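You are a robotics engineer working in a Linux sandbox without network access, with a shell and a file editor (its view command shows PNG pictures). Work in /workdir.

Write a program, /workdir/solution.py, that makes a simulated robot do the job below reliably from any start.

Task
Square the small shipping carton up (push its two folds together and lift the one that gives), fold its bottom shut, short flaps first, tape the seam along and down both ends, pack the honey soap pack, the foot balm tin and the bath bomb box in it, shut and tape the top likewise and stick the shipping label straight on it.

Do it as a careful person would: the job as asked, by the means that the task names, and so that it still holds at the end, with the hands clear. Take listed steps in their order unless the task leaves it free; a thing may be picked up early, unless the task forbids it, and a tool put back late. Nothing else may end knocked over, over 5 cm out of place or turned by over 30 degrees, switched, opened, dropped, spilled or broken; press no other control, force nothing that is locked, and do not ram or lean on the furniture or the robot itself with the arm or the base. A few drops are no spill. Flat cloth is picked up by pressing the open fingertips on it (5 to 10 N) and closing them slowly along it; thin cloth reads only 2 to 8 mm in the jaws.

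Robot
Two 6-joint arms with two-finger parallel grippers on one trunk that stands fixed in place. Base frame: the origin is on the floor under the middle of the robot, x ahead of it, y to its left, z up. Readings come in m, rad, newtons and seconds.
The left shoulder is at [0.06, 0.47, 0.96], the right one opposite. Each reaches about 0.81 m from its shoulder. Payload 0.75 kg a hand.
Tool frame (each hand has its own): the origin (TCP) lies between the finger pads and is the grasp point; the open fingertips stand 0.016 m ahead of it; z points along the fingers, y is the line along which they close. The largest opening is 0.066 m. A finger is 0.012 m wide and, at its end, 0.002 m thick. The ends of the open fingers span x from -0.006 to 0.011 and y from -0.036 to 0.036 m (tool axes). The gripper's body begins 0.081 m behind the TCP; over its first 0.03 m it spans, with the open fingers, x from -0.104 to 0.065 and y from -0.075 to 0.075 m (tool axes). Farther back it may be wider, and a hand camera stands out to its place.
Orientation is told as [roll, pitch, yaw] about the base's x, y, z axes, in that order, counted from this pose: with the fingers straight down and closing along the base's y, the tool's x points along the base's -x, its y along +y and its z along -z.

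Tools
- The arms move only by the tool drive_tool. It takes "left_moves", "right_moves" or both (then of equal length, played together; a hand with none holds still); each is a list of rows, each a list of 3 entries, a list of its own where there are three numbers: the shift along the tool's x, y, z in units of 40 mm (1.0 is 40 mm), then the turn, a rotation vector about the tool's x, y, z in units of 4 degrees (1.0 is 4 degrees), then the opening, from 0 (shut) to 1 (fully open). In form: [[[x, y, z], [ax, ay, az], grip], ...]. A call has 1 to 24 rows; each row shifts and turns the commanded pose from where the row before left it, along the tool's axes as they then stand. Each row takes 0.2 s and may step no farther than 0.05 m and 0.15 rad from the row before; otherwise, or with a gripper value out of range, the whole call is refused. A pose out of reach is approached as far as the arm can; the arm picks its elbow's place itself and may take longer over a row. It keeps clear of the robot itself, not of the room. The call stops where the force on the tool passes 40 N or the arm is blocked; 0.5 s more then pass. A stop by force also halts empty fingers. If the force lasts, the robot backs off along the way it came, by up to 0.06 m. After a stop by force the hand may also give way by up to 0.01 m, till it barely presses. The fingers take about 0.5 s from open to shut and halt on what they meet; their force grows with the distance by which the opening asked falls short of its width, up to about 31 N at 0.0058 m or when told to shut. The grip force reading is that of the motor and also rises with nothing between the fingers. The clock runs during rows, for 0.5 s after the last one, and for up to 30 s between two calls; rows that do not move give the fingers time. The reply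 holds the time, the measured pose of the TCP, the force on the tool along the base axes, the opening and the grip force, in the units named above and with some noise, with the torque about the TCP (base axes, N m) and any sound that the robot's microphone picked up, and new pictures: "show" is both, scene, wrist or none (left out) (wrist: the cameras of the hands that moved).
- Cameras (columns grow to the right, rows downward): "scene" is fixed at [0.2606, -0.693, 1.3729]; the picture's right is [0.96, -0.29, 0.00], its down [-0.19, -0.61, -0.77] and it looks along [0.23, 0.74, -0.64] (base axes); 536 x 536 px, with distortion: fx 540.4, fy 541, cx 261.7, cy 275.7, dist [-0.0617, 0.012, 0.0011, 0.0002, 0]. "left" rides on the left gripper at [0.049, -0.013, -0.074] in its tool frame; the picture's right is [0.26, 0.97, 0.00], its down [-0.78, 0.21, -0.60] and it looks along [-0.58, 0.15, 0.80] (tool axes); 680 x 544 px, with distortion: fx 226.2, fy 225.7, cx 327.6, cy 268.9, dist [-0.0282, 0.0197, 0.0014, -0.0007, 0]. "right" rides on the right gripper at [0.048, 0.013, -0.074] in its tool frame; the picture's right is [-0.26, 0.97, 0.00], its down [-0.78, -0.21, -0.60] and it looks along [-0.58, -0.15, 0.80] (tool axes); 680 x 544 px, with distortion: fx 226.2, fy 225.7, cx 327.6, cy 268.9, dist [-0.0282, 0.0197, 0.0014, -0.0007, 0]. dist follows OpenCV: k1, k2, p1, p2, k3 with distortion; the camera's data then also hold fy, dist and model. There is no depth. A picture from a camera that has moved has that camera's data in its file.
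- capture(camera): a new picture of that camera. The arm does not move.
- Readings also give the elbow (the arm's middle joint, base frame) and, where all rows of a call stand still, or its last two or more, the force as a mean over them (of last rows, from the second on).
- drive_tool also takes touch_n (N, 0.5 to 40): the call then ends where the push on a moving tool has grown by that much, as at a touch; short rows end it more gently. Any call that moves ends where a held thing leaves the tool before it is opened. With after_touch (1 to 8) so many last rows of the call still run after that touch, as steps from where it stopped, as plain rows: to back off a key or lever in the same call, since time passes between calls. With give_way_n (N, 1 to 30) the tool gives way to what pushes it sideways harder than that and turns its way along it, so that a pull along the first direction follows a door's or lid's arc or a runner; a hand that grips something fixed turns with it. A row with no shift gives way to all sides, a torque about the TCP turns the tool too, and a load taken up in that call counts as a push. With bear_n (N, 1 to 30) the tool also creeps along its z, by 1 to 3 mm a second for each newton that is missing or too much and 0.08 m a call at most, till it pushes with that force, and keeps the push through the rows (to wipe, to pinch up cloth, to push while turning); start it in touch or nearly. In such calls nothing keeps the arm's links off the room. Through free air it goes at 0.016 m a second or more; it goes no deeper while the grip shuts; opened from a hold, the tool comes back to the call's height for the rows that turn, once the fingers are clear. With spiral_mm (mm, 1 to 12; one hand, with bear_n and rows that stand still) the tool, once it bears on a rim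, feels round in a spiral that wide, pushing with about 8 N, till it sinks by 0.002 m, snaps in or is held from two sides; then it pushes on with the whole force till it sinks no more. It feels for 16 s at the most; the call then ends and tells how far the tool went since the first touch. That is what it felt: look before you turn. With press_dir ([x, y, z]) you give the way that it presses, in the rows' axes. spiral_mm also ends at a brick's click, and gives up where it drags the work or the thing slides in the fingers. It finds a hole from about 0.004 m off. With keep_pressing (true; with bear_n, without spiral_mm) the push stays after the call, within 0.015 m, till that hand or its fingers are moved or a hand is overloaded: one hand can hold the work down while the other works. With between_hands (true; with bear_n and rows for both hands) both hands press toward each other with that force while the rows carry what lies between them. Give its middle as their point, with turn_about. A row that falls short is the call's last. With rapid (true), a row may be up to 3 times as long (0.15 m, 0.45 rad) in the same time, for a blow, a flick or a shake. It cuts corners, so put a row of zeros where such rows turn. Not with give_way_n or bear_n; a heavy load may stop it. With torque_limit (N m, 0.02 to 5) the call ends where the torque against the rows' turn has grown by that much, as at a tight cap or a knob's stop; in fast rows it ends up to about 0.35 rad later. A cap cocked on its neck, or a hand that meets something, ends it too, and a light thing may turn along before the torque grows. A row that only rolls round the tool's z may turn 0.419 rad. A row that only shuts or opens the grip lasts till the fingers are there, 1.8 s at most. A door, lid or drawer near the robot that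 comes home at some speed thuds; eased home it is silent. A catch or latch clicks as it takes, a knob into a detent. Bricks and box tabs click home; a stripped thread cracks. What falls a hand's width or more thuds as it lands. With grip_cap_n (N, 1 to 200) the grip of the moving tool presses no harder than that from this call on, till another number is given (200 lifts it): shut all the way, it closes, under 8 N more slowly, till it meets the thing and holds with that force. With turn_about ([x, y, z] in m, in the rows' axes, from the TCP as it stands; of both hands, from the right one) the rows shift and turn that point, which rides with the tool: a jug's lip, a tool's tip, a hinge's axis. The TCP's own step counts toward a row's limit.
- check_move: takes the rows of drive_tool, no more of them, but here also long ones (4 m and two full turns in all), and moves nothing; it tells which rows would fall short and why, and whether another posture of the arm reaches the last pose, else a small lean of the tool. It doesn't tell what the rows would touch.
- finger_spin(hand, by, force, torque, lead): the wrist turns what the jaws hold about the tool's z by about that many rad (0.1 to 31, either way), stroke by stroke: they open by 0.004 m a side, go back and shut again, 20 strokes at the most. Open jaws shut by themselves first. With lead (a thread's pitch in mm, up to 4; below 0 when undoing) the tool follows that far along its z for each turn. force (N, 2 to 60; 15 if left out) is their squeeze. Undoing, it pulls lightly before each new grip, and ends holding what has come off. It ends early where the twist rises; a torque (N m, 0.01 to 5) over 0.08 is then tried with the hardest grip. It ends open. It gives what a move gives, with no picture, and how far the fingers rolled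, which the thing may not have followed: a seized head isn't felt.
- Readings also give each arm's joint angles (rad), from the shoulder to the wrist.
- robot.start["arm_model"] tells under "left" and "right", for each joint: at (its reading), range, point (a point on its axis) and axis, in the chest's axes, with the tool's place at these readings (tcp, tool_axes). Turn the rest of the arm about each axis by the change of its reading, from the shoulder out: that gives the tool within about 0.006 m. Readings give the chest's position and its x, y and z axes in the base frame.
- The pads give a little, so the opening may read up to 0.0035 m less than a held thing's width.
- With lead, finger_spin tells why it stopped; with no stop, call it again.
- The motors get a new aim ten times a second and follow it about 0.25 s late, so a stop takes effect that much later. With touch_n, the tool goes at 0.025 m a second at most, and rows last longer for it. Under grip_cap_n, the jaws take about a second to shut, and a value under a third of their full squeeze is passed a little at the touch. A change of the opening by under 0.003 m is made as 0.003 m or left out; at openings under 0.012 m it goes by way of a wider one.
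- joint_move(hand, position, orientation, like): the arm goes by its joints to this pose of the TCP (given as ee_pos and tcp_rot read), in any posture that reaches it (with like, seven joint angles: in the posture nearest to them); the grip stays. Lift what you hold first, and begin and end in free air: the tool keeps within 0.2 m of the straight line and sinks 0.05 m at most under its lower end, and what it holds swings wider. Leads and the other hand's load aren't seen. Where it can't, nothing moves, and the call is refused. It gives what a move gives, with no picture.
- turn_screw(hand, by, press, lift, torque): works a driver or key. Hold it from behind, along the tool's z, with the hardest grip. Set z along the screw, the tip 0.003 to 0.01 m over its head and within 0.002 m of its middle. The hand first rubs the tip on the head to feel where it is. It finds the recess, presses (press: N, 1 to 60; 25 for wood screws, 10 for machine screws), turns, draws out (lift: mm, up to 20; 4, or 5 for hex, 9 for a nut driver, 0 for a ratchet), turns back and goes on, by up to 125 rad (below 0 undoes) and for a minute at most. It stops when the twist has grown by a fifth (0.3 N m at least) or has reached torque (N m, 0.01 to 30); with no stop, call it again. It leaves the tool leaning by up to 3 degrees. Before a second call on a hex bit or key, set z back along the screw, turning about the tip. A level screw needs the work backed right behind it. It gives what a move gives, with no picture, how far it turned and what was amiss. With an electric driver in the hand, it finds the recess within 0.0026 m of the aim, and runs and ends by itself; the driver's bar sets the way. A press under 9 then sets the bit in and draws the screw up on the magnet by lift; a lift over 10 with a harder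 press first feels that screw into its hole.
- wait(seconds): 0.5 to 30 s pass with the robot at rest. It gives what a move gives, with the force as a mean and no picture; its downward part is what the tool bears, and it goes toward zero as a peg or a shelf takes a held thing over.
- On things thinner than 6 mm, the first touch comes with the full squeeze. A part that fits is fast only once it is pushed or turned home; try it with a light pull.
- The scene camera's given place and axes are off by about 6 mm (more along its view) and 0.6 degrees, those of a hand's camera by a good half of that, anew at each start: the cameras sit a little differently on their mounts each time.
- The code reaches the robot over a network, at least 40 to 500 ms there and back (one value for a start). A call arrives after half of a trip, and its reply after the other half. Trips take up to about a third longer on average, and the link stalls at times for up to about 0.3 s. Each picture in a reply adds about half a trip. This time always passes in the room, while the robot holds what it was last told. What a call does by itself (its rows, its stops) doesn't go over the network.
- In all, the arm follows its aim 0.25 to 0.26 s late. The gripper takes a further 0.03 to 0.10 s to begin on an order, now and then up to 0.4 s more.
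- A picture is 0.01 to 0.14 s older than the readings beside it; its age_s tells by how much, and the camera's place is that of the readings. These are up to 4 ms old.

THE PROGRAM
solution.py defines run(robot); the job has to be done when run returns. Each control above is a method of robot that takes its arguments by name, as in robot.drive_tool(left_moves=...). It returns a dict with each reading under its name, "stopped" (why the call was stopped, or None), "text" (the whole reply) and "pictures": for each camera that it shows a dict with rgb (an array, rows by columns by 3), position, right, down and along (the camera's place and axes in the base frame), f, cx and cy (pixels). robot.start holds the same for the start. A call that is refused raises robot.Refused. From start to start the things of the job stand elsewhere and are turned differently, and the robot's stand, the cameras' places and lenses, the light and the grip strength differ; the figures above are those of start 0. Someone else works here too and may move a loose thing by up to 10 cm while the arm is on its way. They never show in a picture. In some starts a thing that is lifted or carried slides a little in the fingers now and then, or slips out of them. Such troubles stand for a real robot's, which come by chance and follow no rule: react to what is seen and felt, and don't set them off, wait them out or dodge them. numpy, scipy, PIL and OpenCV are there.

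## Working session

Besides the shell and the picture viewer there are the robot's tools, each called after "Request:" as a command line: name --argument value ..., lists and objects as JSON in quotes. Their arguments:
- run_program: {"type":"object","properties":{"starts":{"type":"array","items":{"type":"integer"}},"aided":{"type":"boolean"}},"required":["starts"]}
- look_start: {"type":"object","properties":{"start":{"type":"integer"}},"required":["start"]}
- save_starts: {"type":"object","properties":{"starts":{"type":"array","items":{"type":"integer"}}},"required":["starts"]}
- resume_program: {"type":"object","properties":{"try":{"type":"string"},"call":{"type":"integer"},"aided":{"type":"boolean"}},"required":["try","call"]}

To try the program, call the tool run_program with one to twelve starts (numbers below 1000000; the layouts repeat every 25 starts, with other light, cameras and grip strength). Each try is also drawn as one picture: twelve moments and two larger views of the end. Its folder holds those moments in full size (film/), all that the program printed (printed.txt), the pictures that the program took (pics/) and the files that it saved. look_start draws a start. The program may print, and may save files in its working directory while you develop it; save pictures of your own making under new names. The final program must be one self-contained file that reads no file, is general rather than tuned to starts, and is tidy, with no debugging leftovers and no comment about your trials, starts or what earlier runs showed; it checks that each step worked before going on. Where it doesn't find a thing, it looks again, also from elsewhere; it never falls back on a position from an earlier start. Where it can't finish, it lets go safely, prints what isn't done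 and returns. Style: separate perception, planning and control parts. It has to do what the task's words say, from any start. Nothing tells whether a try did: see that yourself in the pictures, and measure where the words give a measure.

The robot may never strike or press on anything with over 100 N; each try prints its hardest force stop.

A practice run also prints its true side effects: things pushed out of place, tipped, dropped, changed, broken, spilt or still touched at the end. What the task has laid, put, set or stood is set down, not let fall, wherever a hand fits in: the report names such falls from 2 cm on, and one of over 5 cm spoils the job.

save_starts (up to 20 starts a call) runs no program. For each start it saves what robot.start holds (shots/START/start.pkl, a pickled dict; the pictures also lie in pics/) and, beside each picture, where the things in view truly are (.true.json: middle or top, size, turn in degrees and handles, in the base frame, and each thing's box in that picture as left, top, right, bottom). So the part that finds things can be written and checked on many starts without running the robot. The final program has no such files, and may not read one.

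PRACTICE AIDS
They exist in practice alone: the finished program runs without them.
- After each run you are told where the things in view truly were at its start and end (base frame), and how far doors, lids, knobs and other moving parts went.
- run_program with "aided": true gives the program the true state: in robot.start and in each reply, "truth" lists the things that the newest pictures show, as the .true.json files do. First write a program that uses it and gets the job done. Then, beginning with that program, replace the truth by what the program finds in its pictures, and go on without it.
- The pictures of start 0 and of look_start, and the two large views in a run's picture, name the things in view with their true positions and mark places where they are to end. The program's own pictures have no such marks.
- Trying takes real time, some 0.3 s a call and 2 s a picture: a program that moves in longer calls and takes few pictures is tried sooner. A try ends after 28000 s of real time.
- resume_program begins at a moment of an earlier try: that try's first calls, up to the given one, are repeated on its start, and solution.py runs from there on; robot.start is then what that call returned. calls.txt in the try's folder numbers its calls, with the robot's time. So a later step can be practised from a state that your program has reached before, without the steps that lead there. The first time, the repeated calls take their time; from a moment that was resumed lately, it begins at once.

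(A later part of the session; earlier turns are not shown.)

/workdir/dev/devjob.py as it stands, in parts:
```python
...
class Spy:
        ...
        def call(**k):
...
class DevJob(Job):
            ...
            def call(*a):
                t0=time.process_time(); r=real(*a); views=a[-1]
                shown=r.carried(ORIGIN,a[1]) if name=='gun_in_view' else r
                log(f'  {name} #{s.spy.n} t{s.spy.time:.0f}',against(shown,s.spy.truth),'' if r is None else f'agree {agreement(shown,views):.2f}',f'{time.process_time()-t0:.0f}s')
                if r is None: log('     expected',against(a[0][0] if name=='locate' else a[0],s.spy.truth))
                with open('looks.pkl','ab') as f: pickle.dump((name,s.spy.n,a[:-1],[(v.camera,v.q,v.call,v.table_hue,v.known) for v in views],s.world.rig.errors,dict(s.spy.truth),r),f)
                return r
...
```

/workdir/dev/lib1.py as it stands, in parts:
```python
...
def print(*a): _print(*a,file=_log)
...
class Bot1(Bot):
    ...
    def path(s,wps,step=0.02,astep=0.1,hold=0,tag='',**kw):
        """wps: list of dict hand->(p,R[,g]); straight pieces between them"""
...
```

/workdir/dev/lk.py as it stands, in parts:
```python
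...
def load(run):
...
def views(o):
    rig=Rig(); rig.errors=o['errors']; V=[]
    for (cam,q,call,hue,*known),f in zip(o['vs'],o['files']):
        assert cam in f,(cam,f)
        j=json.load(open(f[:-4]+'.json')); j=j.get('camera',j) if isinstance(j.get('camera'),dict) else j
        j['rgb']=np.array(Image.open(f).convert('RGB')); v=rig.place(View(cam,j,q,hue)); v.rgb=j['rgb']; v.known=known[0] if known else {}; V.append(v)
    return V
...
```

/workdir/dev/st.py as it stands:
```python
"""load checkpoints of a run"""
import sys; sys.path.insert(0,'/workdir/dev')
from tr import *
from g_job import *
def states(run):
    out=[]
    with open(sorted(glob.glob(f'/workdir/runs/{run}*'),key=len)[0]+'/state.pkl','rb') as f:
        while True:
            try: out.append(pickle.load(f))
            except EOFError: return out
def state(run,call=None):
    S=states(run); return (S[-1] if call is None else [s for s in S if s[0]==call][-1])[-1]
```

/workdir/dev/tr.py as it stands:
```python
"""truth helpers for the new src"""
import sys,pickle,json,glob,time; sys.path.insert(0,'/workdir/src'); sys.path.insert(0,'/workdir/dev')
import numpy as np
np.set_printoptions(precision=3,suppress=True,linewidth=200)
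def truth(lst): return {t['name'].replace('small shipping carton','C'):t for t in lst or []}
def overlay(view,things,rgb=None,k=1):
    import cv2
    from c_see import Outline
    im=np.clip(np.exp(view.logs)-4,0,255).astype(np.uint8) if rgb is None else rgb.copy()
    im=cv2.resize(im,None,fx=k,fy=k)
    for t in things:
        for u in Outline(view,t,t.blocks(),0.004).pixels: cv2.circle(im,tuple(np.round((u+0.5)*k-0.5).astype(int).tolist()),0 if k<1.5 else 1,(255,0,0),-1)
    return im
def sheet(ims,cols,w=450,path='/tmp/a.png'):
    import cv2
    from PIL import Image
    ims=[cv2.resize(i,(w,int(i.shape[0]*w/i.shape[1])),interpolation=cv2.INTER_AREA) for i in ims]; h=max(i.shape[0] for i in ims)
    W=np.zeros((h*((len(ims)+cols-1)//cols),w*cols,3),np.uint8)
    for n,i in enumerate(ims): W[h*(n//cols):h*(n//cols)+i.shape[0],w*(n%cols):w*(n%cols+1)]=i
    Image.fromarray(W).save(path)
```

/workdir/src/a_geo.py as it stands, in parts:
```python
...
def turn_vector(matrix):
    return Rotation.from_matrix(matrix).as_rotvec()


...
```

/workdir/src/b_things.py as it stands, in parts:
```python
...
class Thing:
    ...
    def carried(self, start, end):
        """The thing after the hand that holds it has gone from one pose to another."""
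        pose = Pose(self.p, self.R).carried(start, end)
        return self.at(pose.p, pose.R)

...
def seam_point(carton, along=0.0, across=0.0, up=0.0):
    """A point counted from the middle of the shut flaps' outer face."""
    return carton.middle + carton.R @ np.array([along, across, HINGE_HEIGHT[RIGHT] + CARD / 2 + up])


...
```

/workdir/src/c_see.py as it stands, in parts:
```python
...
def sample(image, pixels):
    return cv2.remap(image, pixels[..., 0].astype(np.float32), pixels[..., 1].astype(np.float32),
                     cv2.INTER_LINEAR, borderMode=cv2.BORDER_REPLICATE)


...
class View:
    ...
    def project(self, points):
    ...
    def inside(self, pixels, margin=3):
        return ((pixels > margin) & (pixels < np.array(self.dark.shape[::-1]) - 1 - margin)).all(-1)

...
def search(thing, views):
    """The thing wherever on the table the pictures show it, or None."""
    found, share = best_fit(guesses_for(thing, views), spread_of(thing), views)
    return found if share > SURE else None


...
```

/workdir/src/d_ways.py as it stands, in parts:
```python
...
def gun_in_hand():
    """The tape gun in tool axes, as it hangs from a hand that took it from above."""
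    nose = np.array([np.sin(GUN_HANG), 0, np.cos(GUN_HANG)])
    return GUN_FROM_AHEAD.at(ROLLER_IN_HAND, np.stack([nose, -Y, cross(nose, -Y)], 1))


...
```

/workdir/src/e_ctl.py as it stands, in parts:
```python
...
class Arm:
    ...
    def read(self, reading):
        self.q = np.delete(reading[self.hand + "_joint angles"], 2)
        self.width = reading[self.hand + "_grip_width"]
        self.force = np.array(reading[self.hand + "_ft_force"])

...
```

View /tmp/a.png

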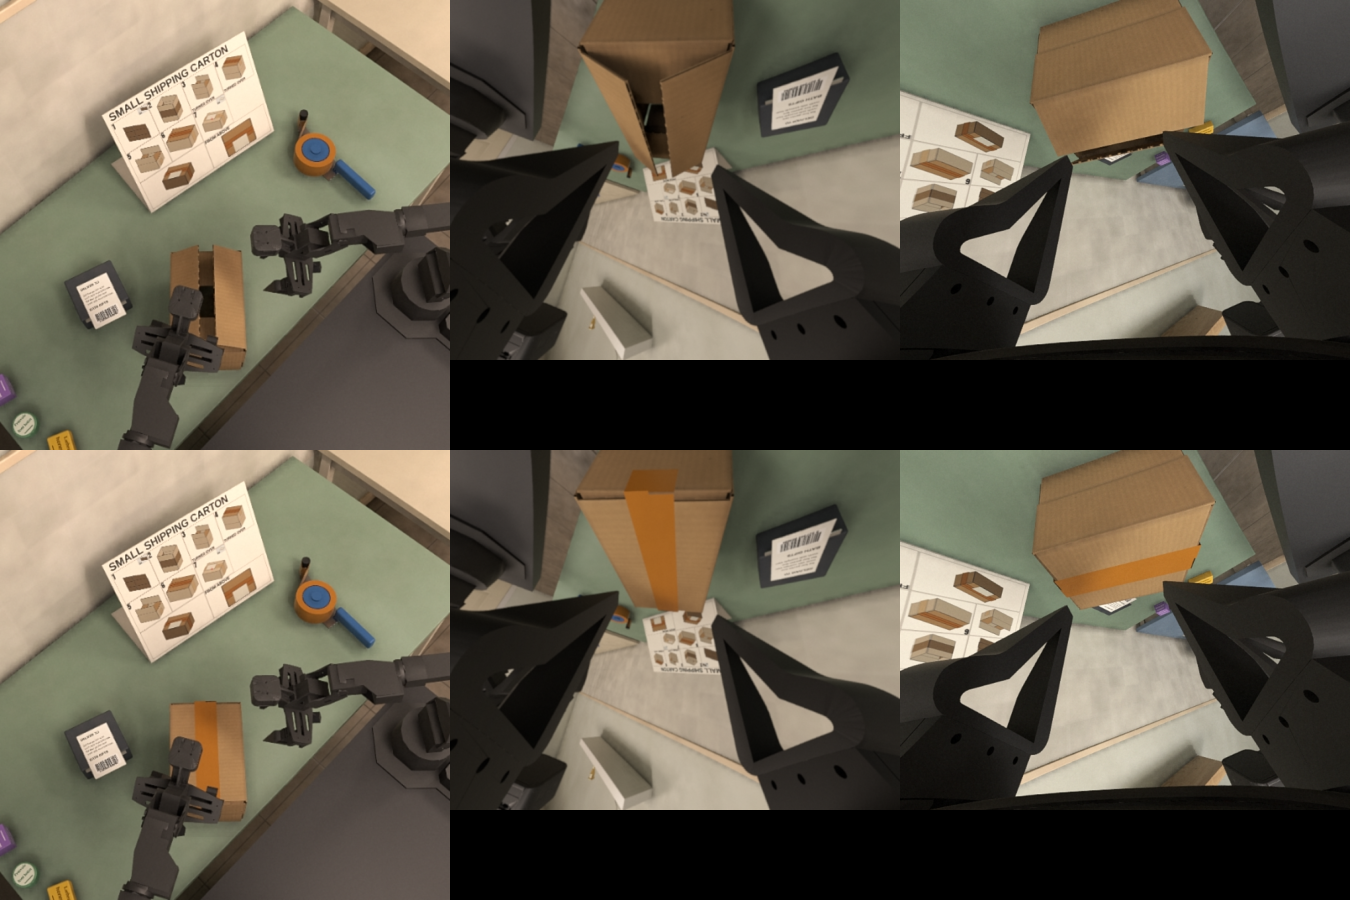

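```bash
cd /workdir && cat > /tmp/k12.py <<'E'
import re,sys,glob
for f in sorted(glob.glob(f'/workdir/runs/{sys.argv[1]}_*/log.txt')):
    L=open(f).read().split('\n'); cur=None
    for i,l in enumerate(L):
        if 'tape:194' in l or l.strip().startswith('tape:') and 'L[' in l and cur is None: cur=[]; print(); print(f.split('/')[3],end=' ')
        if cur is None: continue
        if 'heard' in l and 'roller' in l:
            m=re.search(r'roller\[(\S+) (\S+) (\S+)\]',l); n=l.count('rip'); x,y,z=m.groups()
            print(('*'*n+(z if abs(int(x))>105 and int(z)<5 else '')) if n else 'SNAP',end=' ')
        if 'roller in hand' in l:
            w=re.search(r'a(\S+) w(\S+)',L[i-1]); m=re.search(r'yaw (\S+) tilt \S+ tape gun.*err(\[.*?\]) yaw (\S+) tilt (\S+)',L[i+1])
            if m: print(f'\n    a{w[1]} w{w[2]}',l.split('hand')[1],m[2],'dyaw',round((float(m[3])-float(m[1])+90)%180-90),'tilt',m[4],end='  ')
        if 'return_gun' in l: cur=None
E
python3 /tmp/k12.py 072
```

```text
072_start0 
    a2.1 w22.2  [167 20 106] [1 -12 -3] dyaw -22 tilt 92  **-5 * 
    a0.7 w21.6  [169 19 107] [3 -15 -3] dyaw -12 tilt 91  ** ** ** * *-9 *-12 
    a2.0 w22.8  [154 32 98] [-14 2 17] dyaw -3 tilt 87  *-67 SNAP 
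072_start0 *-62 
    a2.4 w22.2  [164 20 115] [1 -11 -2] dyaw -19 tilt 93  *** * 
    a0.4 w21.6  [165 20 116] [4 -11 -2] dyaw 10 tilt 90  ** ** ** * *-9 *-3 
    a2.2 w22.2  [154 29 109] [-11 -0 14] dyaw -2 tilt 84  SNAP 
072_start12 
    a2.6 w22.1  [169 20 100] [6 -7 -1] dyaw -13 tilt 92  **-1 * 
    a0.3 w21.8  [172 19 102] [8 -8 -3] dyaw -1 tilt 91  ** ** ** * *-8 
    a2.3 w22.4  [158 31 95] [-12 6 14] dyaw -3 tilt 85  *-64 SNAP 
072_start12 *-64 
    a2.5 w22.1  [169 22 103] [3 -6 5] dyaw -26 tilt 94  ***-4 * * 
    a0.5 w21.8  [176 21 108] [5 -8 -1] dyaw -16 tilt 92  * ** ** * *-10 
    a2.4 w22.4  [164 31 101] [-13 5 13] dyaw -1 tilt 88  **-65 SNAP 
072_start18 
    a1.8 w22.0  [143 20 139] [7 -3 -3] dyaw -18 tilt 92  **2 * 
    a0.5 w21.7  [145 20 141] [9 -5 -3] dyaw -7 tilt 91  ** ** ** * *-7 
    a1.6 w22.0  [136 29 132] [-7 7 13] dyaw -1 tilt 90  *-69 SNAP 
072_start18 *-66 *-62 
    a2.1 w22.4  [149 16 132] [4 -12 -4] dyaw -12 tilt 91  * 
    a0.5 w21.7  [149 16 132] [9 -13 -3] dyaw 26 tilt 89  ** ** ** * *-6 
    a2.0 w22.8  [135 29 121] [-9 8 22] dyaw -9 tilt 81  SNAP 
072_start2 
    a2.2 w22.1  [167 21 96] [7 -8 2] dyaw -6 tilt 91  **-3 * 
    a0.3 w21.8  [171 20 99] [9 -10 -2] dyaw -14 tilt 91  ** ** ** * *-8 
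    a2.0 w22.7  [160 30 93] [-4 4 14] dyaw -1 tilt 89  *-66 SNAP 
072_start2 *-63 
    a2.4 w22.4  [162 20 108] [8 -9 2] dyaw -21 tilt 92  ***-2 * 
    a0.2 w21.8  [166 20 111] [10 -9 -3] dyaw 12 tilt 90  ** ** ** * *-11 
    a2.4 w22.7  [151 32 102] [-11 7 17] dyaw -3 tilt 85  SNAP 
072_start5 
    a2.0 w22.7  [148 15 131] [10 -13 -3] dyaw 38 tilt 89  
    a0.8 w21.6  [151 15 134] [15 -16 -3] dyaw 53 tilt 87  
    a2.2 w23.0  [135 28 123] [-4 8 22] dyaw -9 tilt 78  
072_start5 
    a1.8 w22.4  [149 18 129] [9 -12 -2] dyaw -16 tilt 91  *-32 * 
    a0.2 w21.6  [151 17 131] [12 -13 -3] dyaw 28 tilt 89  ** ** ** * *-2 
    a2.2 w23.0  [136 31 120] [-2 9 20] dyaw -9 tilt 82  SNAP 
```

```bash
cd /workdir && cat > dev/face.py <<'E'
"""face.py RUN start:call[:from] ... : best rectified views of near wall / top / far wall out of the looks in (from, call]"""
import sys; sys.path.insert(0,'/workdir/dev')
from lk import *
from tr import *
def rect(v,o,a,b,W,H):
    g=o+np.arange(-W//2,W//2)[None,:,None]*a*1e-3+np.arange(-H//2,H//2)[:,None,None]*b*1e-3
    return sample(v.rgb,v.project(g))
rows=[]
for s in sys.argv[2:]:
    s,lo,hi=s.split(':'); L=[o for o in load(f'{sys.argv[1]}_start{s}') if int(lo)<=o['call']<=int(hi)]
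    C=None; cand=[[],[],[]]
    for o in L:
        if o['result'] is not None and o['result'].name=='carton': C=o['result']
        if C is None: continue
        seam=C.R[:,0]; ac=C.R[:,1]
        for v in views(o):
            for k,(p,n,a,b,W) in enumerate(((C.middle-0.1135*seam,-seam,-ac,-Z,170),(seam_point(C),Z,seam,-ac,250),(C.middle+0.1135*seam,seam,ac,-Z,170))):
                r=v.position-p; d=np.linalg.norm(r); u=v.project(p[None])
                if v.inside(u)[0] and -r@v.R[:,2]>0 and r@n>0:
                    im=rect(v,p,a,b,W,170); dark=(im.mean(2)<45).mean()
                    cand[k].append((r@n/d*v.focal[0]/d*(1-dark)**4,im))
    rows.append(np.hstack([max(c,key=lambda x:x[0])[1] if c else np.zeros((170,W,3),np.uint8) for c,W in zip(cand,(170,250,170))]))
sheet(rows,2,590)
E
python3 dev/face.py 072 0:700:745 0:1215:1300 2:655:695 2:1135:1257 18:725:790 18:1270:1390 5:1295:1336 12:690:727
```

```text
(no output)
```

View /tmp/a.png

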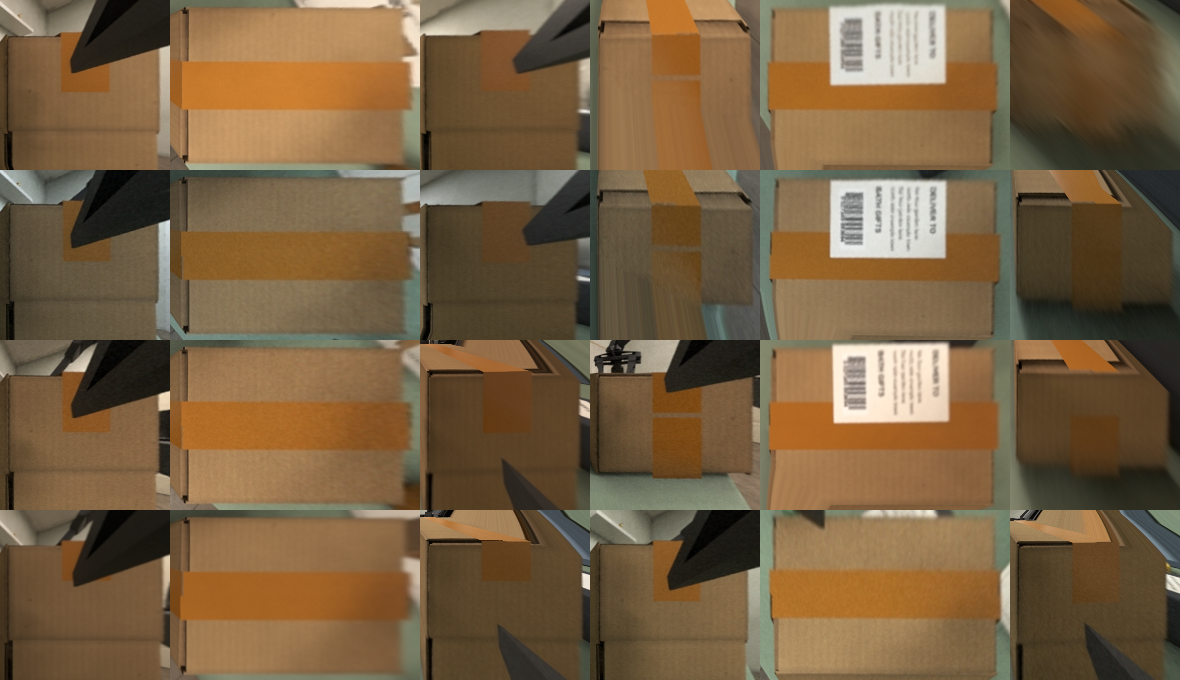

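```bash
cd /workdir && for s in 5 18 0; do grep -A1 "roller in hand" runs/072_start$s/log.txt | grep "true fold" | sed 's/.*true fold//; s/yaw.*//' | tr '\n' '|'; echo; grep -B1 "roller in hand" runs/072_start$s/log.txt | grep press | sed 's/.*lag//' | tr '\n' '|'; echo; done; cat > /tmp/k13.py <<'E'
import sys; sys.path.insert(0,'/workdir/dev')
from lk import *
for s in (0,2,4,5,12,18):
  for o in load(f'072_start{s}'):
    if o['name']=='gun_in_view':
        g=o['result']; n=gun_in_hand(); hand=o['args'][1]; T=o['truth'].get('blue tape gun')
        print(s,o['call'],'roller',(g.p*1e3).round(),'rot',(turn_vector(g.R@n.R.T)/DEG).round(1),'grip',((g.p+g.R@GUN_GRIP)*1e3).round(), 'true z tilt',T['tilt'],'believed',round(np.degrees(np.arccos((hand.R@g.R)[2,2]))), 'err in tool',((g.carried(ORIGIN,hand).p+(hand.R@g.R)@[-.1415,.0505,0]-T['centre'])@hand.R*1e3).round())
E
python3 /tmp/k13.py
```

```text
 90.3 [90 91 98 95] [? ? -0 0] | 90.3 [91 91 98 96] [? ? -0 0] | 92.4 [54 90 98 98] [? ? -0 0] | 88.7 [90 91 98 95] [? ? -0 0] | 88.7 [91 91 98 95] [? ? -0 0] | 88.7 [90 91 100 95] [? ? -0 0] |
[3 -5 -4] a2.0 w22.7 F[7 -2 -4]|[2 1 0] a0.8 w21.6 F[1 0 1]|[-8 2 -3] a2.2 w23.0 F[-4 7 -3]|[1 -5 -1] a1.8 w22.4 F[6 -2 -4]|[2 -0 -1] a0.2 w21.6 F[2 -0 3]|[-5 1 -5] a2.2 w23.0 F[-3 8 -4]|
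 90.5 [91 91 98 97] [? ? 0 0] | 90.5 [91 91 98 97] [? ? 0 0] | 90.5 [91 91 98 97] [? ? 0 0] | 90.3 [91 91 96 96] [? ? ? ?] | 90.3 [91 91 96 96] [? ? ? ?] | 90.2 [90 91 97 96] [? ? ? ?] |
[1 -3 -3] a1.8 w22.0 F[6 -3 -4]|[0 1 1] a0.5 w21.7 F[2 -0 2]|[0 1 -3] a1.6 w22.0 F[-4 8 -2]|[1 -6 -1] a2.1 w22.4 F[6 -2 -4]|[1 -1 -0] a0.5 w21.7 F[0 -0 2]|[-7 0 -1] a2.0 w22.8 F[-3 7 -3]|
 90.0 [91 91 98 98] [0 ? -0 0] | 89.9 [91 91 98 98] [0 ? -0 0] | 89.9 [91 91 98 98] [2 ? -0 0] | 89.8 [91 91 96 96] [90 ? 90 ?] | 89.8 [91 91 96 96] [90 ? 90 ?] | 89.8 [90 91 96 96] [? ? 90 ?] |
[0 -3 -5] a2.1 w22.2 F[9 -2 -4]|[1 2 -0] a0.7 w21.6 F[2 -0 0]|[-3 1 -4] a2.0 w22.8 F[-4 8 -3]|[1 -1 -4] a2.4 w22.2 F[8 -0 -4]|[-1 1 1] a0.4 w21.6 F[3 2 3]|[-1 -0 -8] a2.2 w22.2 F[-5 8 -2]|
0 642 roller [169.  33. 108.] rot [3.6 4.2 3.9] grip [ 6. -2.  1.] true z tilt 87 believed 85 err in tool [ 7.  2. -7.]
0 1150 roller [165.  32. 118.] rot [6.1 1.2 5.1] grip [ 9. -2.  1.] true z tilt 90 believed 87 err in tool [ 8.  4. -7.]
2 580 roller [172.  32.  94.] rot [6.4 9.3 5.1] grip [ 2. -3. -0.] true z tilt 82 believed 80 err in tool [ 5. -1. -6.]
2 590 roller [168.  32.  98.] rot [3.1 7.5 2.4] grip [-1. -1.  1.] true z tilt 93 believed 92 err in tool [ 2. -1. -1.]
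2 1074 roller [163.  33. 111.] rot [5.5 3.4 4.6] grip [ 2. -1.  0.] true z tilt 89 believed 86 err in tool [ 6. -1. -3.]
4 618 roller [142.  30. 144.] rot [ 2.4 -9.   1.4] grip [ 7. -0.  3.] true z tilt 100 believed 98 err in tool [ 7. -7. -2.]
5 1079 roller [147.  31. 137.] rot [ 4.5 -7.1  4.3] grip [ 9. -2. -1.] true z tilt 98 believed 96 err in tool [ 2. -3. -1.]
5 1090 roller [148.  31. 136.] rot [ 9.5 -6.4  9.5] grip [11. -4. -3.] true z tilt 91 believed 88 err in tool [ 7. -3. -3.]
5 1219 roller [149.  33. 133.] rot [ 4.9 -6.3  5.1] grip [ 9. -1. -3.] true z tilt 98 believed 95 err in tool [ 2. -3. -1.]
5 1230 roller [149.  32. 132.] rot [ 6.1 -6.1  6.7] grip [10. -3. -4.] true z tilt 93 believed 90 err in tool [ 4. -3. -2.]
12 617 roller [174.  34.  99.] rot [8.7 7.9 6.8] grip [ 7. -1. -0.] true z tilt 85 believed 82 err in tool [ 6.  3. -5.]
12 627 roller [170.  33. 103.] rot [6.4 6.2 4.8] grip [ 5. -1. -0.] true z tilt 93 believed 92 err in tool [ 3.  2. -0.]
12 1118 roller [174.  33. 101.] rot [6.7 6.8 5.3] grip [ 8. -1. -0.] true z tilt 85 believed 82 err in tool [ 5.  2. -4.]
12 1129 roller [170.  31. 105.] rot [4.6 5.  3. ] grip [ 6. -1. -1.] true z tilt 93 believed 92 err in tool [3. 2. 1.]
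18 651 roller [145.  31. 141.] rot [ 3.8 -7.6  3.3] grip [ 8. -1.  3.] true z tilt 99 believed 97 err in tool [ 5. -1.  3.]
18 662 roller [144.  30. 141.] rot [ 1.  -7.8  0.9] grip [ 6. -2.  3.] true z tilt 92 believed 90 err in tool [ 1. -1.  4.]
18 1195 roller [150.  30. 136.] rot [ 4.3 -6.4  3.5] grip [10. -2. -0.] true z tilt 98 believed 96 err in tool [ 6. -0.  0.]
18 1204 roller [149.  30. 135.] rot [ 7.5 -5.9  7.4] grip [10. -4. -1.] true z tilt 92 believed 89 err in tool [ 8. -1. -2.]
```

```bash
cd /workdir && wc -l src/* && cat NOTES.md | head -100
```

```text
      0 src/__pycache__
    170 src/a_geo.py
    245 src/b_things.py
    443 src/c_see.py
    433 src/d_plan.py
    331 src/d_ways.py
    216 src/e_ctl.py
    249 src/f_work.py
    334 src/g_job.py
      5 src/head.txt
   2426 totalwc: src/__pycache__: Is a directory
```

```bash
cd /workdir && cat src/c_see.py
```

```text
from b_things import *

# ======================================================================
# Perception: things and cameras fitted to outlines in the pictures
# ======================================================================

# Hue of each material as (log R/G, log G/B), counted from that of the table top.
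HUES = {"table": (0.0, 0.0), "card": (0.34, 0.2), "yellow": (0.36, 0.88), "purple": (0.36, -0.53),
        "grey": (0.14, -0.09), "blue": (-0.27, -0.5), "tape": (0.62, 0.6), "floor": (0.24, 0.0),
        "green": (-0.2, 0.11)}

# How far a thing may be from where it is expected: shift (m), turn and a carton's angles (rad).
ON_TABLE = np.array([0.1, 0.1, 0.0003, 0.1 * DEG, 0.1 * DEG, 40 * DEG])
IN_HAND = np.array([0.003, 0.003, 0.003, 3 * DEG, 3 * DEG, 3 * DEG])
PIXEL_NOISE = 2.0
SURE = 0.6
CERTAIN = 0.75


def sample(image, pixels):
    return cv2.remap(image, pixels[..., 0].astype(np.float32), pixels[..., 1].astype(np.float32),
                     cv2.INTER_LINEAR, borderMode=cv2.BORDER_REPLICATE)


def disc(radius):
    return cv2.getStructuringElement(cv2.MORPH_ELLIPSE, (2 * radius + 1, 2 * radius + 1))


def hidden_by(blocks, eye, points):
    """Whether any of the blocks stands between an eye and each of the points."""
    inverse = np.linalg.inv((blocks[:, (4, 2, 1)] - blocks[:, :1]) / 2)
    start = np.einsum("bi,bij->bj", eye - blocks.mean(1), inverse)
    run = np.einsum("pi,bij->pbj", points - eye, inverse) + 1e-12
    enters, leaves = np.sort([(-1 - start) / run, (1 - start) / run], 0)
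    enters, leaves = enters.max(2), leaves.min(2)
    return ((enters < np.minimum(leaves, 0.97)) & (enters > 0)).any(1)


class View:
    """A picture with its camera and the material of each pixel; q are the joint readings of its arm."""

    def __init__(self, camera, picture, q=None, table_hue=None):
        self.camera, self.q = camera, q
        u, _, v = np.linalg.svd(np.array([picture["right"], picture["down"], picture["along"]]).T)
        self.position, self.R = self.told = np.array(picture["position"], float), u @ v
        self.focal = np.array([picture["f"], picture.get("fy", picture["f"])])
        self.middle = np.array([picture["cx"], picture["cy"]])
        self.lens = np.array(picture.get("dist", np.zeros(5)), float)
        self.logs = np.log(cv2.GaussianBlur(np.asarray(picture["rgb"], np.float32), (0, 0), 0.8) + 4)
        hue, light = self.logs[..., :2] - self.logs[..., 1:], self.logs.mean(2)
        green = (hue[..., 0] < -0.01) & (hue[..., 1] > hue[..., 0] + 0.16) & (light > np.log(55))
        plain = green.sum() > 500
        self.table_hue = np.median(hue[green], 0) if table_hue is None and plain else table_hue
        self.hue = hue = hue - (0 if self.table_hue is None else self.table_hue)
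        light = light - (np.median(light[green]) if plain else np.log(120))
        nearest = np.argmin([2 * (hue[..., 0] - a) ** 2 + (hue[..., 1] - b) ** 2 for a, b in HUES.values()], 0)
        self.masks = {name: nearest == k for k, name in enumerate(HUES)}
        pale = self.masks["grey"] | self.masks["floor"]
        self.dark = (light < -0.55) & (pale | (light < -1.2))
        self.masks["white"] = pale & (light > 0.05)
        self.hidden = self.dark.astype(np.float32)
        self.bodies, self.known = {}, {}

    def body(self, colours):
        """How much each pixel belongs to a thing of these colours."""
        if colours not in self.bodies:
            mask = (np.any([self.masks[c] for c in colours], 0) & ~self.dark).astype(np.uint8)
            if "white" in colours:
                mask = cv2.morphologyEx(mask, cv2.MORPH_CLOSE, disc(3))
            elif len(colours) == 1 and colours != ("table",):
                full = np.array(HUES[colours[0]])
                mask |= cv2.dilate(mask, disc(3)) & (self.hue @ full > 0.45 * full @ full)
            self.bodies[colours] = cv2.GaussianBlur(mask.astype(np.float32), (0, 0), 0.8)
        return self.bodies[colours]

    def project(self, points):
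        local = (points - self.position) @ self.R
        depth = np.maximum(local[..., 2], 0.01)
        x, y = local[..., 0] / depth, local[..., 1] / depth
        k1, k2, p1, p2, k3 = self.lens
        r2 = np.minimum(x * x + y * y, 4.0)
        gain = 1 + r2 * (k1 + r2 * (k2 + r2 * k3))
        bent = np.stack([x * gain + 2 * p1 * x * y + p2 * (r2 + 2 * x * x),
                         y * gain + 2 * p2 * x * y + p1 * (r2 + 2 * y * y)], -1)
        return bent * self.focal + self.middle

    def on_level(self, pixel, height):
        flat = cv2.undistortPoints(((pixel - self.middle) / self.focal).reshape(1, 1, 2), np.eye(3), self.lens)
        ray = self.R @ np.append(flat, 1)
        return self.position + ray * (height - self.position[2]) / min(ray[2], -1e-3)

    def inside(self, pixels, margin=3):
        return ((pixels > margin) & (pixels < np.array(self.dark.shape[::-1]) - 1 - margin)).all(-1)

    def shadow_of(self, blocks):
        """The pixels that blocks cover."""
        cover = np.zeros(self.dark.shape, np.uint8)
        steps = np.linspace(0, 1, 4)[:, None, None, None]
        points = (blocks[:, BLOCK_EDGES[:, 0]] * (1 - steps) + blocks[:, BLOCK_EDGES[:, 1]] * steps).swapaxes(0, 1)
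        ahead = (points - self.position) @ self.R[:, 2] > 0.01
        for pixels, front in zip(np.round(np.clip(self.project(points), -2000, 2000) * 16).astype(np.int32), ahead):
            if front.sum() > 2:
                cv2.fillConvexPoly(cover, cv2.convexHull(pixels[front]), 1, shift=4)
        return cover


class Outline:
    """Points on the outline of a thing in one view, but for those that other known things hide."""

    def __init__(self, view, thing, blocks, spacing=0.008):
        self.view, self.colours = view, thing.colours
        first, last = blocks[:, BLOCK_EDGES[:, 0]], blocks[:, BLOCK_EDGES[:, 1]]
        counts = (np.linalg.norm(last - first, axis=-1) / spacing).astype(int)
        planes = np.cross(first - view.position, last - view.position)
        sides = np.einsum("bej,bcj->bec", planes, blocks - view.position)
        which, edge = np.nonzero(((sides.min(2) > -1e-10) | (sides.max(2) < 1e-10)) & (counts > 0))
        n = counts[which, edge]
        self.share = ((np.arange(n.sum()) - np.repeat(n.cumsum() - n, n) + 0.5) / np.repeat(n, n))[:, None]
        self.which, self.ends = np.repeat(which, n), BLOCK_EDGES[np.repeat(edge, n)]
        points = self.points(blocks)
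        self.pixels = view.project(points)
        along = view.project(points + 0.002 * np.repeat((last - first)[which, edge], n, 0)) - self.pixels
        away = np.repeat((-planes * np.sign(sides.sum(2))[..., None])[which, edge], n, 0)
        outward = view.project(points + 0.001 * away / (np.linalg.norm(away, axis=1, keepdims=True) + 1e-12))
        self.normal = along[:, ::-1] * (1, -1) / (np.linalg.norm(along, axis=1, keepdims=True) + 1e-12)
        self.normal *= np.sign(((outward - self.pixels) * self.normal).sum(1))[:, None]
        others = np.concatenate([NOTHING] + [space for name, space in view.known.items() if name != thing.name])
        self.keep(view.inside(self.pixels) & ((points - view.position) @ view.R[:, 2] > 0.02)
                  & ~hidden_by(others, view.position, points))
        if len(self.pixels):
            self.keep(sample(view.shadow_of(blocks), self.beside([2.0, 4.5])).max(1) == 0)

    def points(self, blocks):
        first, last = (blocks[..., self.which, end, :] for end in self.ends.T)
        return first * (1 - self.share) + last * self.share

    def beside(self, offsets):
        return self.pixels[:, None] + np.asarray(offsets)[:, None] * self.normal[:, None]

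    def keep(self, chosen):
        for name in ("share", "which", "ends", "pixels", "normal"):
            setattr(self, name, getattr(self, name)[chosen])

    def match(self, reach):
        """Move the points to the nearest edge of a body of the thing's colours, and drop those without one."""
        if not len(self.pixels):
            return
        offsets = np.arange(-reach - 4, reach + 5)
        pixels = self.beside(offsets)
        blind = np.maximum(sample(self.view.hidden, pixels) * (self.colours != LABEL.colours), ~self.view.inside(pixels, 1))
        windows = np.lib.stride_tricks.sliding_window_view(sample(self.view.body(self.colours), pixels), 9, 1)
        contrast = windows @ np.array([0, 1, 1, 0.5, 0, -0.5, -1, -1, 0]) / 2.5
        contrast *= np.lib.stride_tricks.sliding_window_view(blind, 9, 1)[..., 6:].min(2) < 0.5
        index = np.arange(len(pixels))
        best = (contrast * (1 - 0.5 * np.abs(offsets[4:-4]) / (reach + 1))).argmax(1)
        self.pixels = self.pixels + (offsets[4:-4][best] + windows[index, best][:, 2:7].sum(1) - 2.5)[:, None] * self.normal
        self.keep(contrast[index, best] > 0.55)

    def miss(self, points):
        return ((self.view.project(points) - self.pixels) * self.normal).sum(-1)


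class Rig:
    """How the joints, shoulders and cameras truly stand against what the robot tells of them."""

    JOINTS = np.array([1.5, 0.4, 0.4, 3.0, 2.0, 3.0]) * DEG
    BASE = np.array([0.006, 0.006, 0.004, 0.4 * DEG, 0.4 * DEG, 0.01 * DEG])
    MOUNT = np.array([0.004] * 3 + [0.35 * DEG] * 3)
    SPREAD = np.concatenate([JOINTS, BASE, MOUNT, JOINTS, BASE, MOUNT, 2 * MOUNT])

    def __init__(self):
        self.errors = np.zeros(len(self.SPREAD))

    def linkage(self, hand):
        return Linkage(hand, self.errors[18 * HANDS.index(hand):][:12])

    def place(self, view):
        """Put the view's camera where it truly was, and note how each error shifts and turns it."""
        position, R = view.told
        view.shifts, view.turns = np.zeros((2, len(self.errors), 3))
        k = 36
        if view.camera in HANDS:
            k = 18 * HANDS.index(view.camera) + 12
            read = Linkage(view.camera).forward(view.q)
            points, lines, true_p, true_R = self.linkage(view.camera).chain(view.q)
            position, R = true_p + true_R @ read.R.T @ (position - read.p), true_R @ read.R.T @ R
            view.shifts[k - 12:k - 6], view.turns[k - 12:k - 6] = np.cross(lines, position - points), lines
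            view.shifts[k - 6:k - 3] = view.turns[k - 3:k] = np.eye(3)
            view.shifts[k - 3:k] = np.cross(np.eye(3), position - points[0])
        view.position, view.R = position + R @ self.errors[k:k + 3], R @ turn(self.errors[k + 3:k + 6])
        view.shifts[k:k + 3] = view.turns[k + 3:k + 6] = R.T
        return view


def refine(things, spreads, views, reaches, rig=None):
    """Things moved onto their outlines; with a rig, that is corrected along with them."""
    starts = np.cumsum([0] + [len(spread) for spread in spreads])
    firmness = np.concatenate(list(spreads) + ([rig.SPREAD] if rig else [])) ** -2.0
    total = np.concatenate([np.zeros(starts[-1])] + ([rig.errors] if rig else []))
    for reach in reaches:
        slopes, misses = [np.zeros((0, len(total)))], [np.zeros(0)]
        for thing, first, last in zip(things, starts, starts[1:]):
            blocks = thing.blocks()
            changes = np.array([thing.moved(step).blocks() - blocks for step in 1e-4 * np.eye(last - first)]) / 1e-4
            for view in views:
                outline = Outline(view, thing, blocks)
                outline.match(reach)
                points = outline.points(blocks)
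                misses.append(outline.miss(points))
                rise = (outline.miss(points + 1e-4 * np.eye(3)[:, None]) - misses[-1]).T / 1e-4
                slopes.append(np.zeros((len(points), len(total))))
                slopes[-1][:, first:last] = (outline.points(changes) * rise).sum(2).T
                if rig:
                    slopes[-1][:, starts[-1]:] = -rise @ view.shifts.T - np.cross(points - view.position, rise) @ view.turns.T
        slopes, misses, step = np.concatenate(slopes), np.concatenate(misses), np.zeros(len(total))
        noise = max(PIXEL_NOISE, reach / 2)
        for _ in range(5):
            weighted = slopes.T / (1 + ((misses + slopes @ step) / (0.3 * reach)) ** 2) / noise ** 2
            step = -np.linalg.solve(weighted @ slopes + np.diag(firmness), weighted @ misses + firmness * total)
        total += step
        things = [thing.moved(step[first:last]) for thing, first, last in zip(things, starts, starts[1:])]
        if rig:
            rig.errors = total[starts[-1]:].copy()
            for view in views:
                rig.place(view)
    return things


def agreement(thing, views):
    """The share of the thing's visible outline that the pictures bear out."""
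    blocks, found, wanted = thing.blocks(), 0, 0
    for view in views:
        outline = Outline(view, thing, blocks)
        if len(outline.pixels):
            if thing.colours != LABEL.colours:
                outline.keep(sample(view.hidden, outline.beside([-3.0, 0.0, 3.0])).max(1) < 0.5)
            wanted += len(outline.pixels)
            outline.match(3)
            found += (np.abs(outline.miss(outline.points(blocks))) < 2.5).sum()
    return found / (wanted + 5)


def sightings(thing, views):
    """Places over the table where a patch of the thing's colours has about the thing's size."""
    places = []
    for view in views:
        mask = cv2.morphologyEx((view.body(thing.colours) > 0.5).astype(np.uint8), cv2.MORPH_OPEN, disc(2))
        _, _, stats, centres = cv2.connectedComponentsWithStats(mask)
        for area, centre in zip(stats[1:, 4], centres[1:]):
            place = view.on_level(centre, thing.blocks()[..., 2].mean())
            if area > 60 and 0.15 < place[0] < 0.85 and abs(place[1]) < 0.8:
                ratio = area / max(1, view.shadow_of(thing.centred(place).blocks()).sum())
                if 0.3 < ratio < 2.5:
                    places.append((abs(np.log(ratio)), place))
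    distinct = []
    for _, place in sorted(places, key=lambda one: one[0] - sum(np.linalg.norm(one[1] - p) < 0.03 for _, p in places)):
        if all(np.linalg.norm(place - other) > 0.03 for other in distinct):
            distinct.append(place)
    return distinct[:6]


def overlap(thing, views):
    """How much of the thing falls on its colours in the pictures."""
    blocks = thing.blocks()
    points = (0.75 * blocks + 0.25 * blocks.mean(1, keepdims=True)).reshape(1, -1, 3)
    return sum(sample(view.body(thing.colours), pixels)[view.inside(pixels)].sum()
               for view in views for pixels in [view.project(points)])


def best_fit(guesses, spread, views):
    """The guess that fits the pictures best, refined, and its agreement with them."""
    guesses = sorted(guesses, key=lambda guess: -overlap(guess, views))[:8]
    rough = [refine([guess], [spread], views, (24, 14, 8))[0] for guess in guesses]
    if not rough:
        return None, 0.0
    if len(rough) > 1:
        rough.sort(key=lambda thing: -agreement(thing, views))
    thing = refine(rough[:1], [spread], views, (10, 6, 4, 3))[0]
    return thing, agreement(thing, views)


def guesses_for(thing, views):
    """The thing, resting as it does, at each of its sightings and turned every way."""
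    if thing.colours == GUN.colours:
        roll, _ = best_fit(guesses_for(ROLL.at(thing.p), views), ON_TABLE, views)
        return [thing.at(roll.p - R @ ROLL_IN_GUN, R) for R in map(about_z, np.arange(0, 360, 10) * DEG) if roll]
    middle = thing.blocks().mean((0, 1)) - thing.middle
    return [thing.centred(place - Q @ middle, Q @ thing.R) for place in sightings(thing, views)
            for Q in [about_z(a * DEG) for a in range(-thing.symmetry // 2, thing.symmetry // 2 or 1, 15)]]


def spread_of(thing):
    """How far a thing may be from where it is expected. A flap that is shut or bears the carton stays as it is."""
    if not isinstance(thing, Carton):
        return ON_TABLE
    flaps = np.where(thing.angles[1:] > 80, 1.0, [10.0] * 4 + [2.0] * 4) if thing.R[2, 2] > 0.9 else np.ones(8)
    return np.concatenate([ON_TABLE, np.append(1.5 if thing.angles[1:].max() > 80 else 10.0, flaps) * DEG])


def search(thing, views):
    """The thing wherever on the table the pictures show it, or None."""
    found, share = best_fit(guesses_for(thing, views), spread_of(thing), views)
    return found if share > SURE else None


def locate(guesses, views):
    """A thing in the state that fits the pictures best, at its expected place or else elsewhere; or None."""
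    found, share = max((best_fit([guess], spread_of(guess), views) for guess in guesses), key=lambda fit: fit[1])
    if share > CERTAIN:
        return found
    found, share = max([(found, share)] + [best_fit(guesses_for(guess, views), spread_of(guess), views) for guess in guesses],
                       key=lambda fit: fit[1])
    return found if share > SURE else None


def confirm(thing, views):
    """The thing corrected by pictures from close by, or None if it is no longer there."""
    found = refine([thing], [spread_of(thing) / 25], views, (14, 9, 5, 3))[0]
    return found if agreement(found, views) > SURE and np.linalg.norm(found.middle - thing.middle) < 0.012 else None


def short_flap_angle(carton, side, views):
    """The angle at which a folded short flap's edge shows as a step from its lit face to the dim inside."""
    hinge, along, _ = carton.hinge(side)
    angles = np.arange(30, 116, 2)
    outward, face = np.array([carton.flap_axes(side, a) for a in angles]).swapaxes(0, 1)[:, :, None]
    edge = hinge + np.linspace(-0.055, 0.055, 12)[:, None] * along + FLAP * outward + CARD / 2 * face
    contrast = np.zeros(len(angles))
    for view in views:
        pixels = view.project(edge)
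        normal = (view.project(edge + 0.002 * along) - pixels)[..., ::-1] * (1, -1)
        normal *= 2 * np.sign((normal * (view.project(edge + 0.002 * outward) - pixels)).sum(-1, keepdims=True))
        inner, outer, light = pixels - normal, pixels + normal, view.logs.mean(2)
        seen = (view.inside(pixels) & (sample(view.body(carton.colours), inner) > 0.5)
                & (sample(view.hidden * ~view.masks["card"], outer) < 0.5))
        contrast += (np.clip(sample(light, inner) - sample(light, outer), -0.1, 0.3) * seen).mean(1)
    return angles[contrast.argmax()] if contrast.max() > 0.35 else carton.flap(side)


def gun_in_view(gun, hand, views):
    """The gun in the tool axes of the hand that holds it, as the pictures show it to have swung between the jaws."""
    guesses = [Thing(gun.name, gun.colours, gun.blocks()).at(hand.p, hand.R @ about_y(a * DEG)) for a in range(-35, 36, 7)]
    found = max((refine([guess], [IN_HAND], views, (14, 10, 7, 5, 3))[0] for guess in guesses),
                key=lambda one: agreement(one, views))
    if agreement(found, views) < SURE / 2:
        raise Failed("the tape gun does not hang from the hand as it should")
    return gun.carried(ORIGIN, found).carried(hand, ORIGIN)


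def bare_share(carton, points, normal, views):
    """The share of these points on a face of the carton that are seen, but nowhere seen to bear tape."""
    seen, taped = np.zeros((2, len(points)), bool)
    for view in views:
        pixels, rays = view.project(points), view.position - points
        others = np.concatenate([space for name, space in view.known.items() if name != carton.name])
        open_to_view = (view.inside(pixels) & (rays @ view.R[:, 2] < 0) & (rays @ normal > 0.3 * np.linalg.norm(rays, axis=1))
                        & ~hidden_by(others, view.position, points) & (sample(view.hidden, pixels[None])[0] < 0.5))
        seen |= open_to_view
        taped |= open_to_view & (sample(view.masks["tape"].astype(np.float32), pixels[None])[0] > 0.5)
    return (seen & ~taped).mean()


def untaped(carton, views):
    """The greatest share that is seen to be bare, of the seam's two lips and of the tape's place on each end wall."""
    seam, end = carton.R[:, 0], LENGTH / 2 + CARD
    top = [seam_point(carton, along, across) for along in np.linspace(-0.1, 0.1, 21) for across in (-0.006, 0.006)]
    walls = [([seam_point(carton, side * end, 0, -down) for down in np.linspace(0.012, 0.032, 6)], side * seam) for side in (1, -1)]
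    return max(bare_share(carton, np.array(points), normal, views) for points, normal in [(top, Z)] + walls)


def seen_on_table(views, cells, colour):
    """For each view and each place of the table's plane, whether it is seen in that colour."""
    seen = []
    for view in views:
        pixels = view.project(cells)
        ahead = view.inside(pixels) & ((cells - view.position) @ view.R[:, 2] > 0.05)
        seen.append(ahead & (sample((view.masks[colour] & ~view.dark).astype(np.float32), pixels) > 0.9))
    return np.array(seen)


def largest_patch(mask):
    _, labels, stats, _ = cv2.connectedComponentsWithStats(cv2.morphologyEx(mask.astype(np.uint8), cv2.MORPH_OPEN, disc(1)))
    if len(stats) < 2:
        raise Failed("the table is not in sight")
    return labels == 1 + stats[1:, 4].argmax()


def map_table(views):
    """The table's outline as half planes, and the leaflet that stands at its back."""
    cells = np.stack(np.meshgrid(np.arange(0.1, 1.0, 0.01), np.arange(-1.0, 0.8, 0.01), [TABLE]), -1)[:, :, 0]
    table = seen_on_table(views, cells, "table")
    outward = np.array([((view.position[0] > cells[..., 0]) | (cells[..., 0] > 0.38))
                        & ((view.position[1] < cells[..., 1]) | (cells[..., 1] < 0.2)) for view in views])
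    top = largest_patch((table & outward).any(0) & (table.sum(0) > 1))
    edges = ConvexHull(cells[top][:, :2]).equations
    within = (cells[..., :2] @ edges[:, :2].T + edges[:, 2]).max(-1) < 0
    hidden = cells[largest_patch(within & (seen_on_table(views, cells, "white").sum(0) > 2 + 3 * table.sum(0)))]
    foot = hidden[hidden[:, 0] < hidden[:, 0].min() + 0.08]
    guess = LEAFLET.at([foot[:, 0].mean() + 0.03, foot[:, 1].mean(), TABLE])
    return edges, refine([guess], [ON_TABLE / (2, 2, 1, 1, 1, 4)], views, (24, 14, 8, 5))[0]


class World:
    """What is known of the cameras and arms, the table, and the things on it."""

    def __init__(self):
        self.rig, self.hues = Rig(), {}
        self.edges = self.leaflet = self.feeder = None
        self.things = {}

    def view(self, arms, camera, picture, q):
        view = View(camera, picture, q, self.hues.get(camera))
        self.hues[camera] = view.table_hue
        view.known = {thing.name: thing.blocks() for thing in (*self.things.values(), self.feeder) if thing} | {"arms": arms}
        return self.rig.place(view)

    def survey(self, views):
        """Correct the rig by the things in sight and find them all; the names of those that are not found."""
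        kinds = [Carton().lying(np.zeros(3), -90), SOAP.resting(), BOMB.resting(), LABEL.resting(LABEL_LEVEL)]
        marks = [search(kind, [view for view in views if view.camera == "scene"]) or search(kind, views) for kind in kinds]
        marks = [mark for mark in marks if mark]
        marks = refine(marks, [spread_of(mark) for mark in marks], views, (30, 24, 18, 12, 8, 5, 3, 3), self.rig)
        self.things = {mark.name: mark for mark in marks if agreement(mark, views) > SURE}
        for kind in kinds + [TIN.resting(), GUN.resting()]:
            self.things[kind.name] = self.things.get(kind.name) or search(kind, views)
        missing = [name for name, thing in self.things.items() if thing is None]
        if not missing:
            self.edges, self.leaflet = map_table(views)
            self.things["carton"] = self.carton.lying(self.carton.middle, wrap(self.carton.azimuth + 90, 180) - 90)
            self.take_label(self.things[LABEL.name])
        return missing

    def take_label(self, label):
        self.things[LABEL.name] = label = label.at(label.p, about_z(wrap(azimuth_of(label.R[:, 0]), 180) * DEG))
        self.feeder = FEEDER.at(label.p, label.R)

    @property
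    def carton(self):
        return self.things["carton"]

    def margin(self, points):
        """How far points lie within the table's edges, at the least."""
        return -(points.reshape(-1, 3)[:, :2] @ self.edges[:, :2].T + self.edges[:, 2]).max()
```

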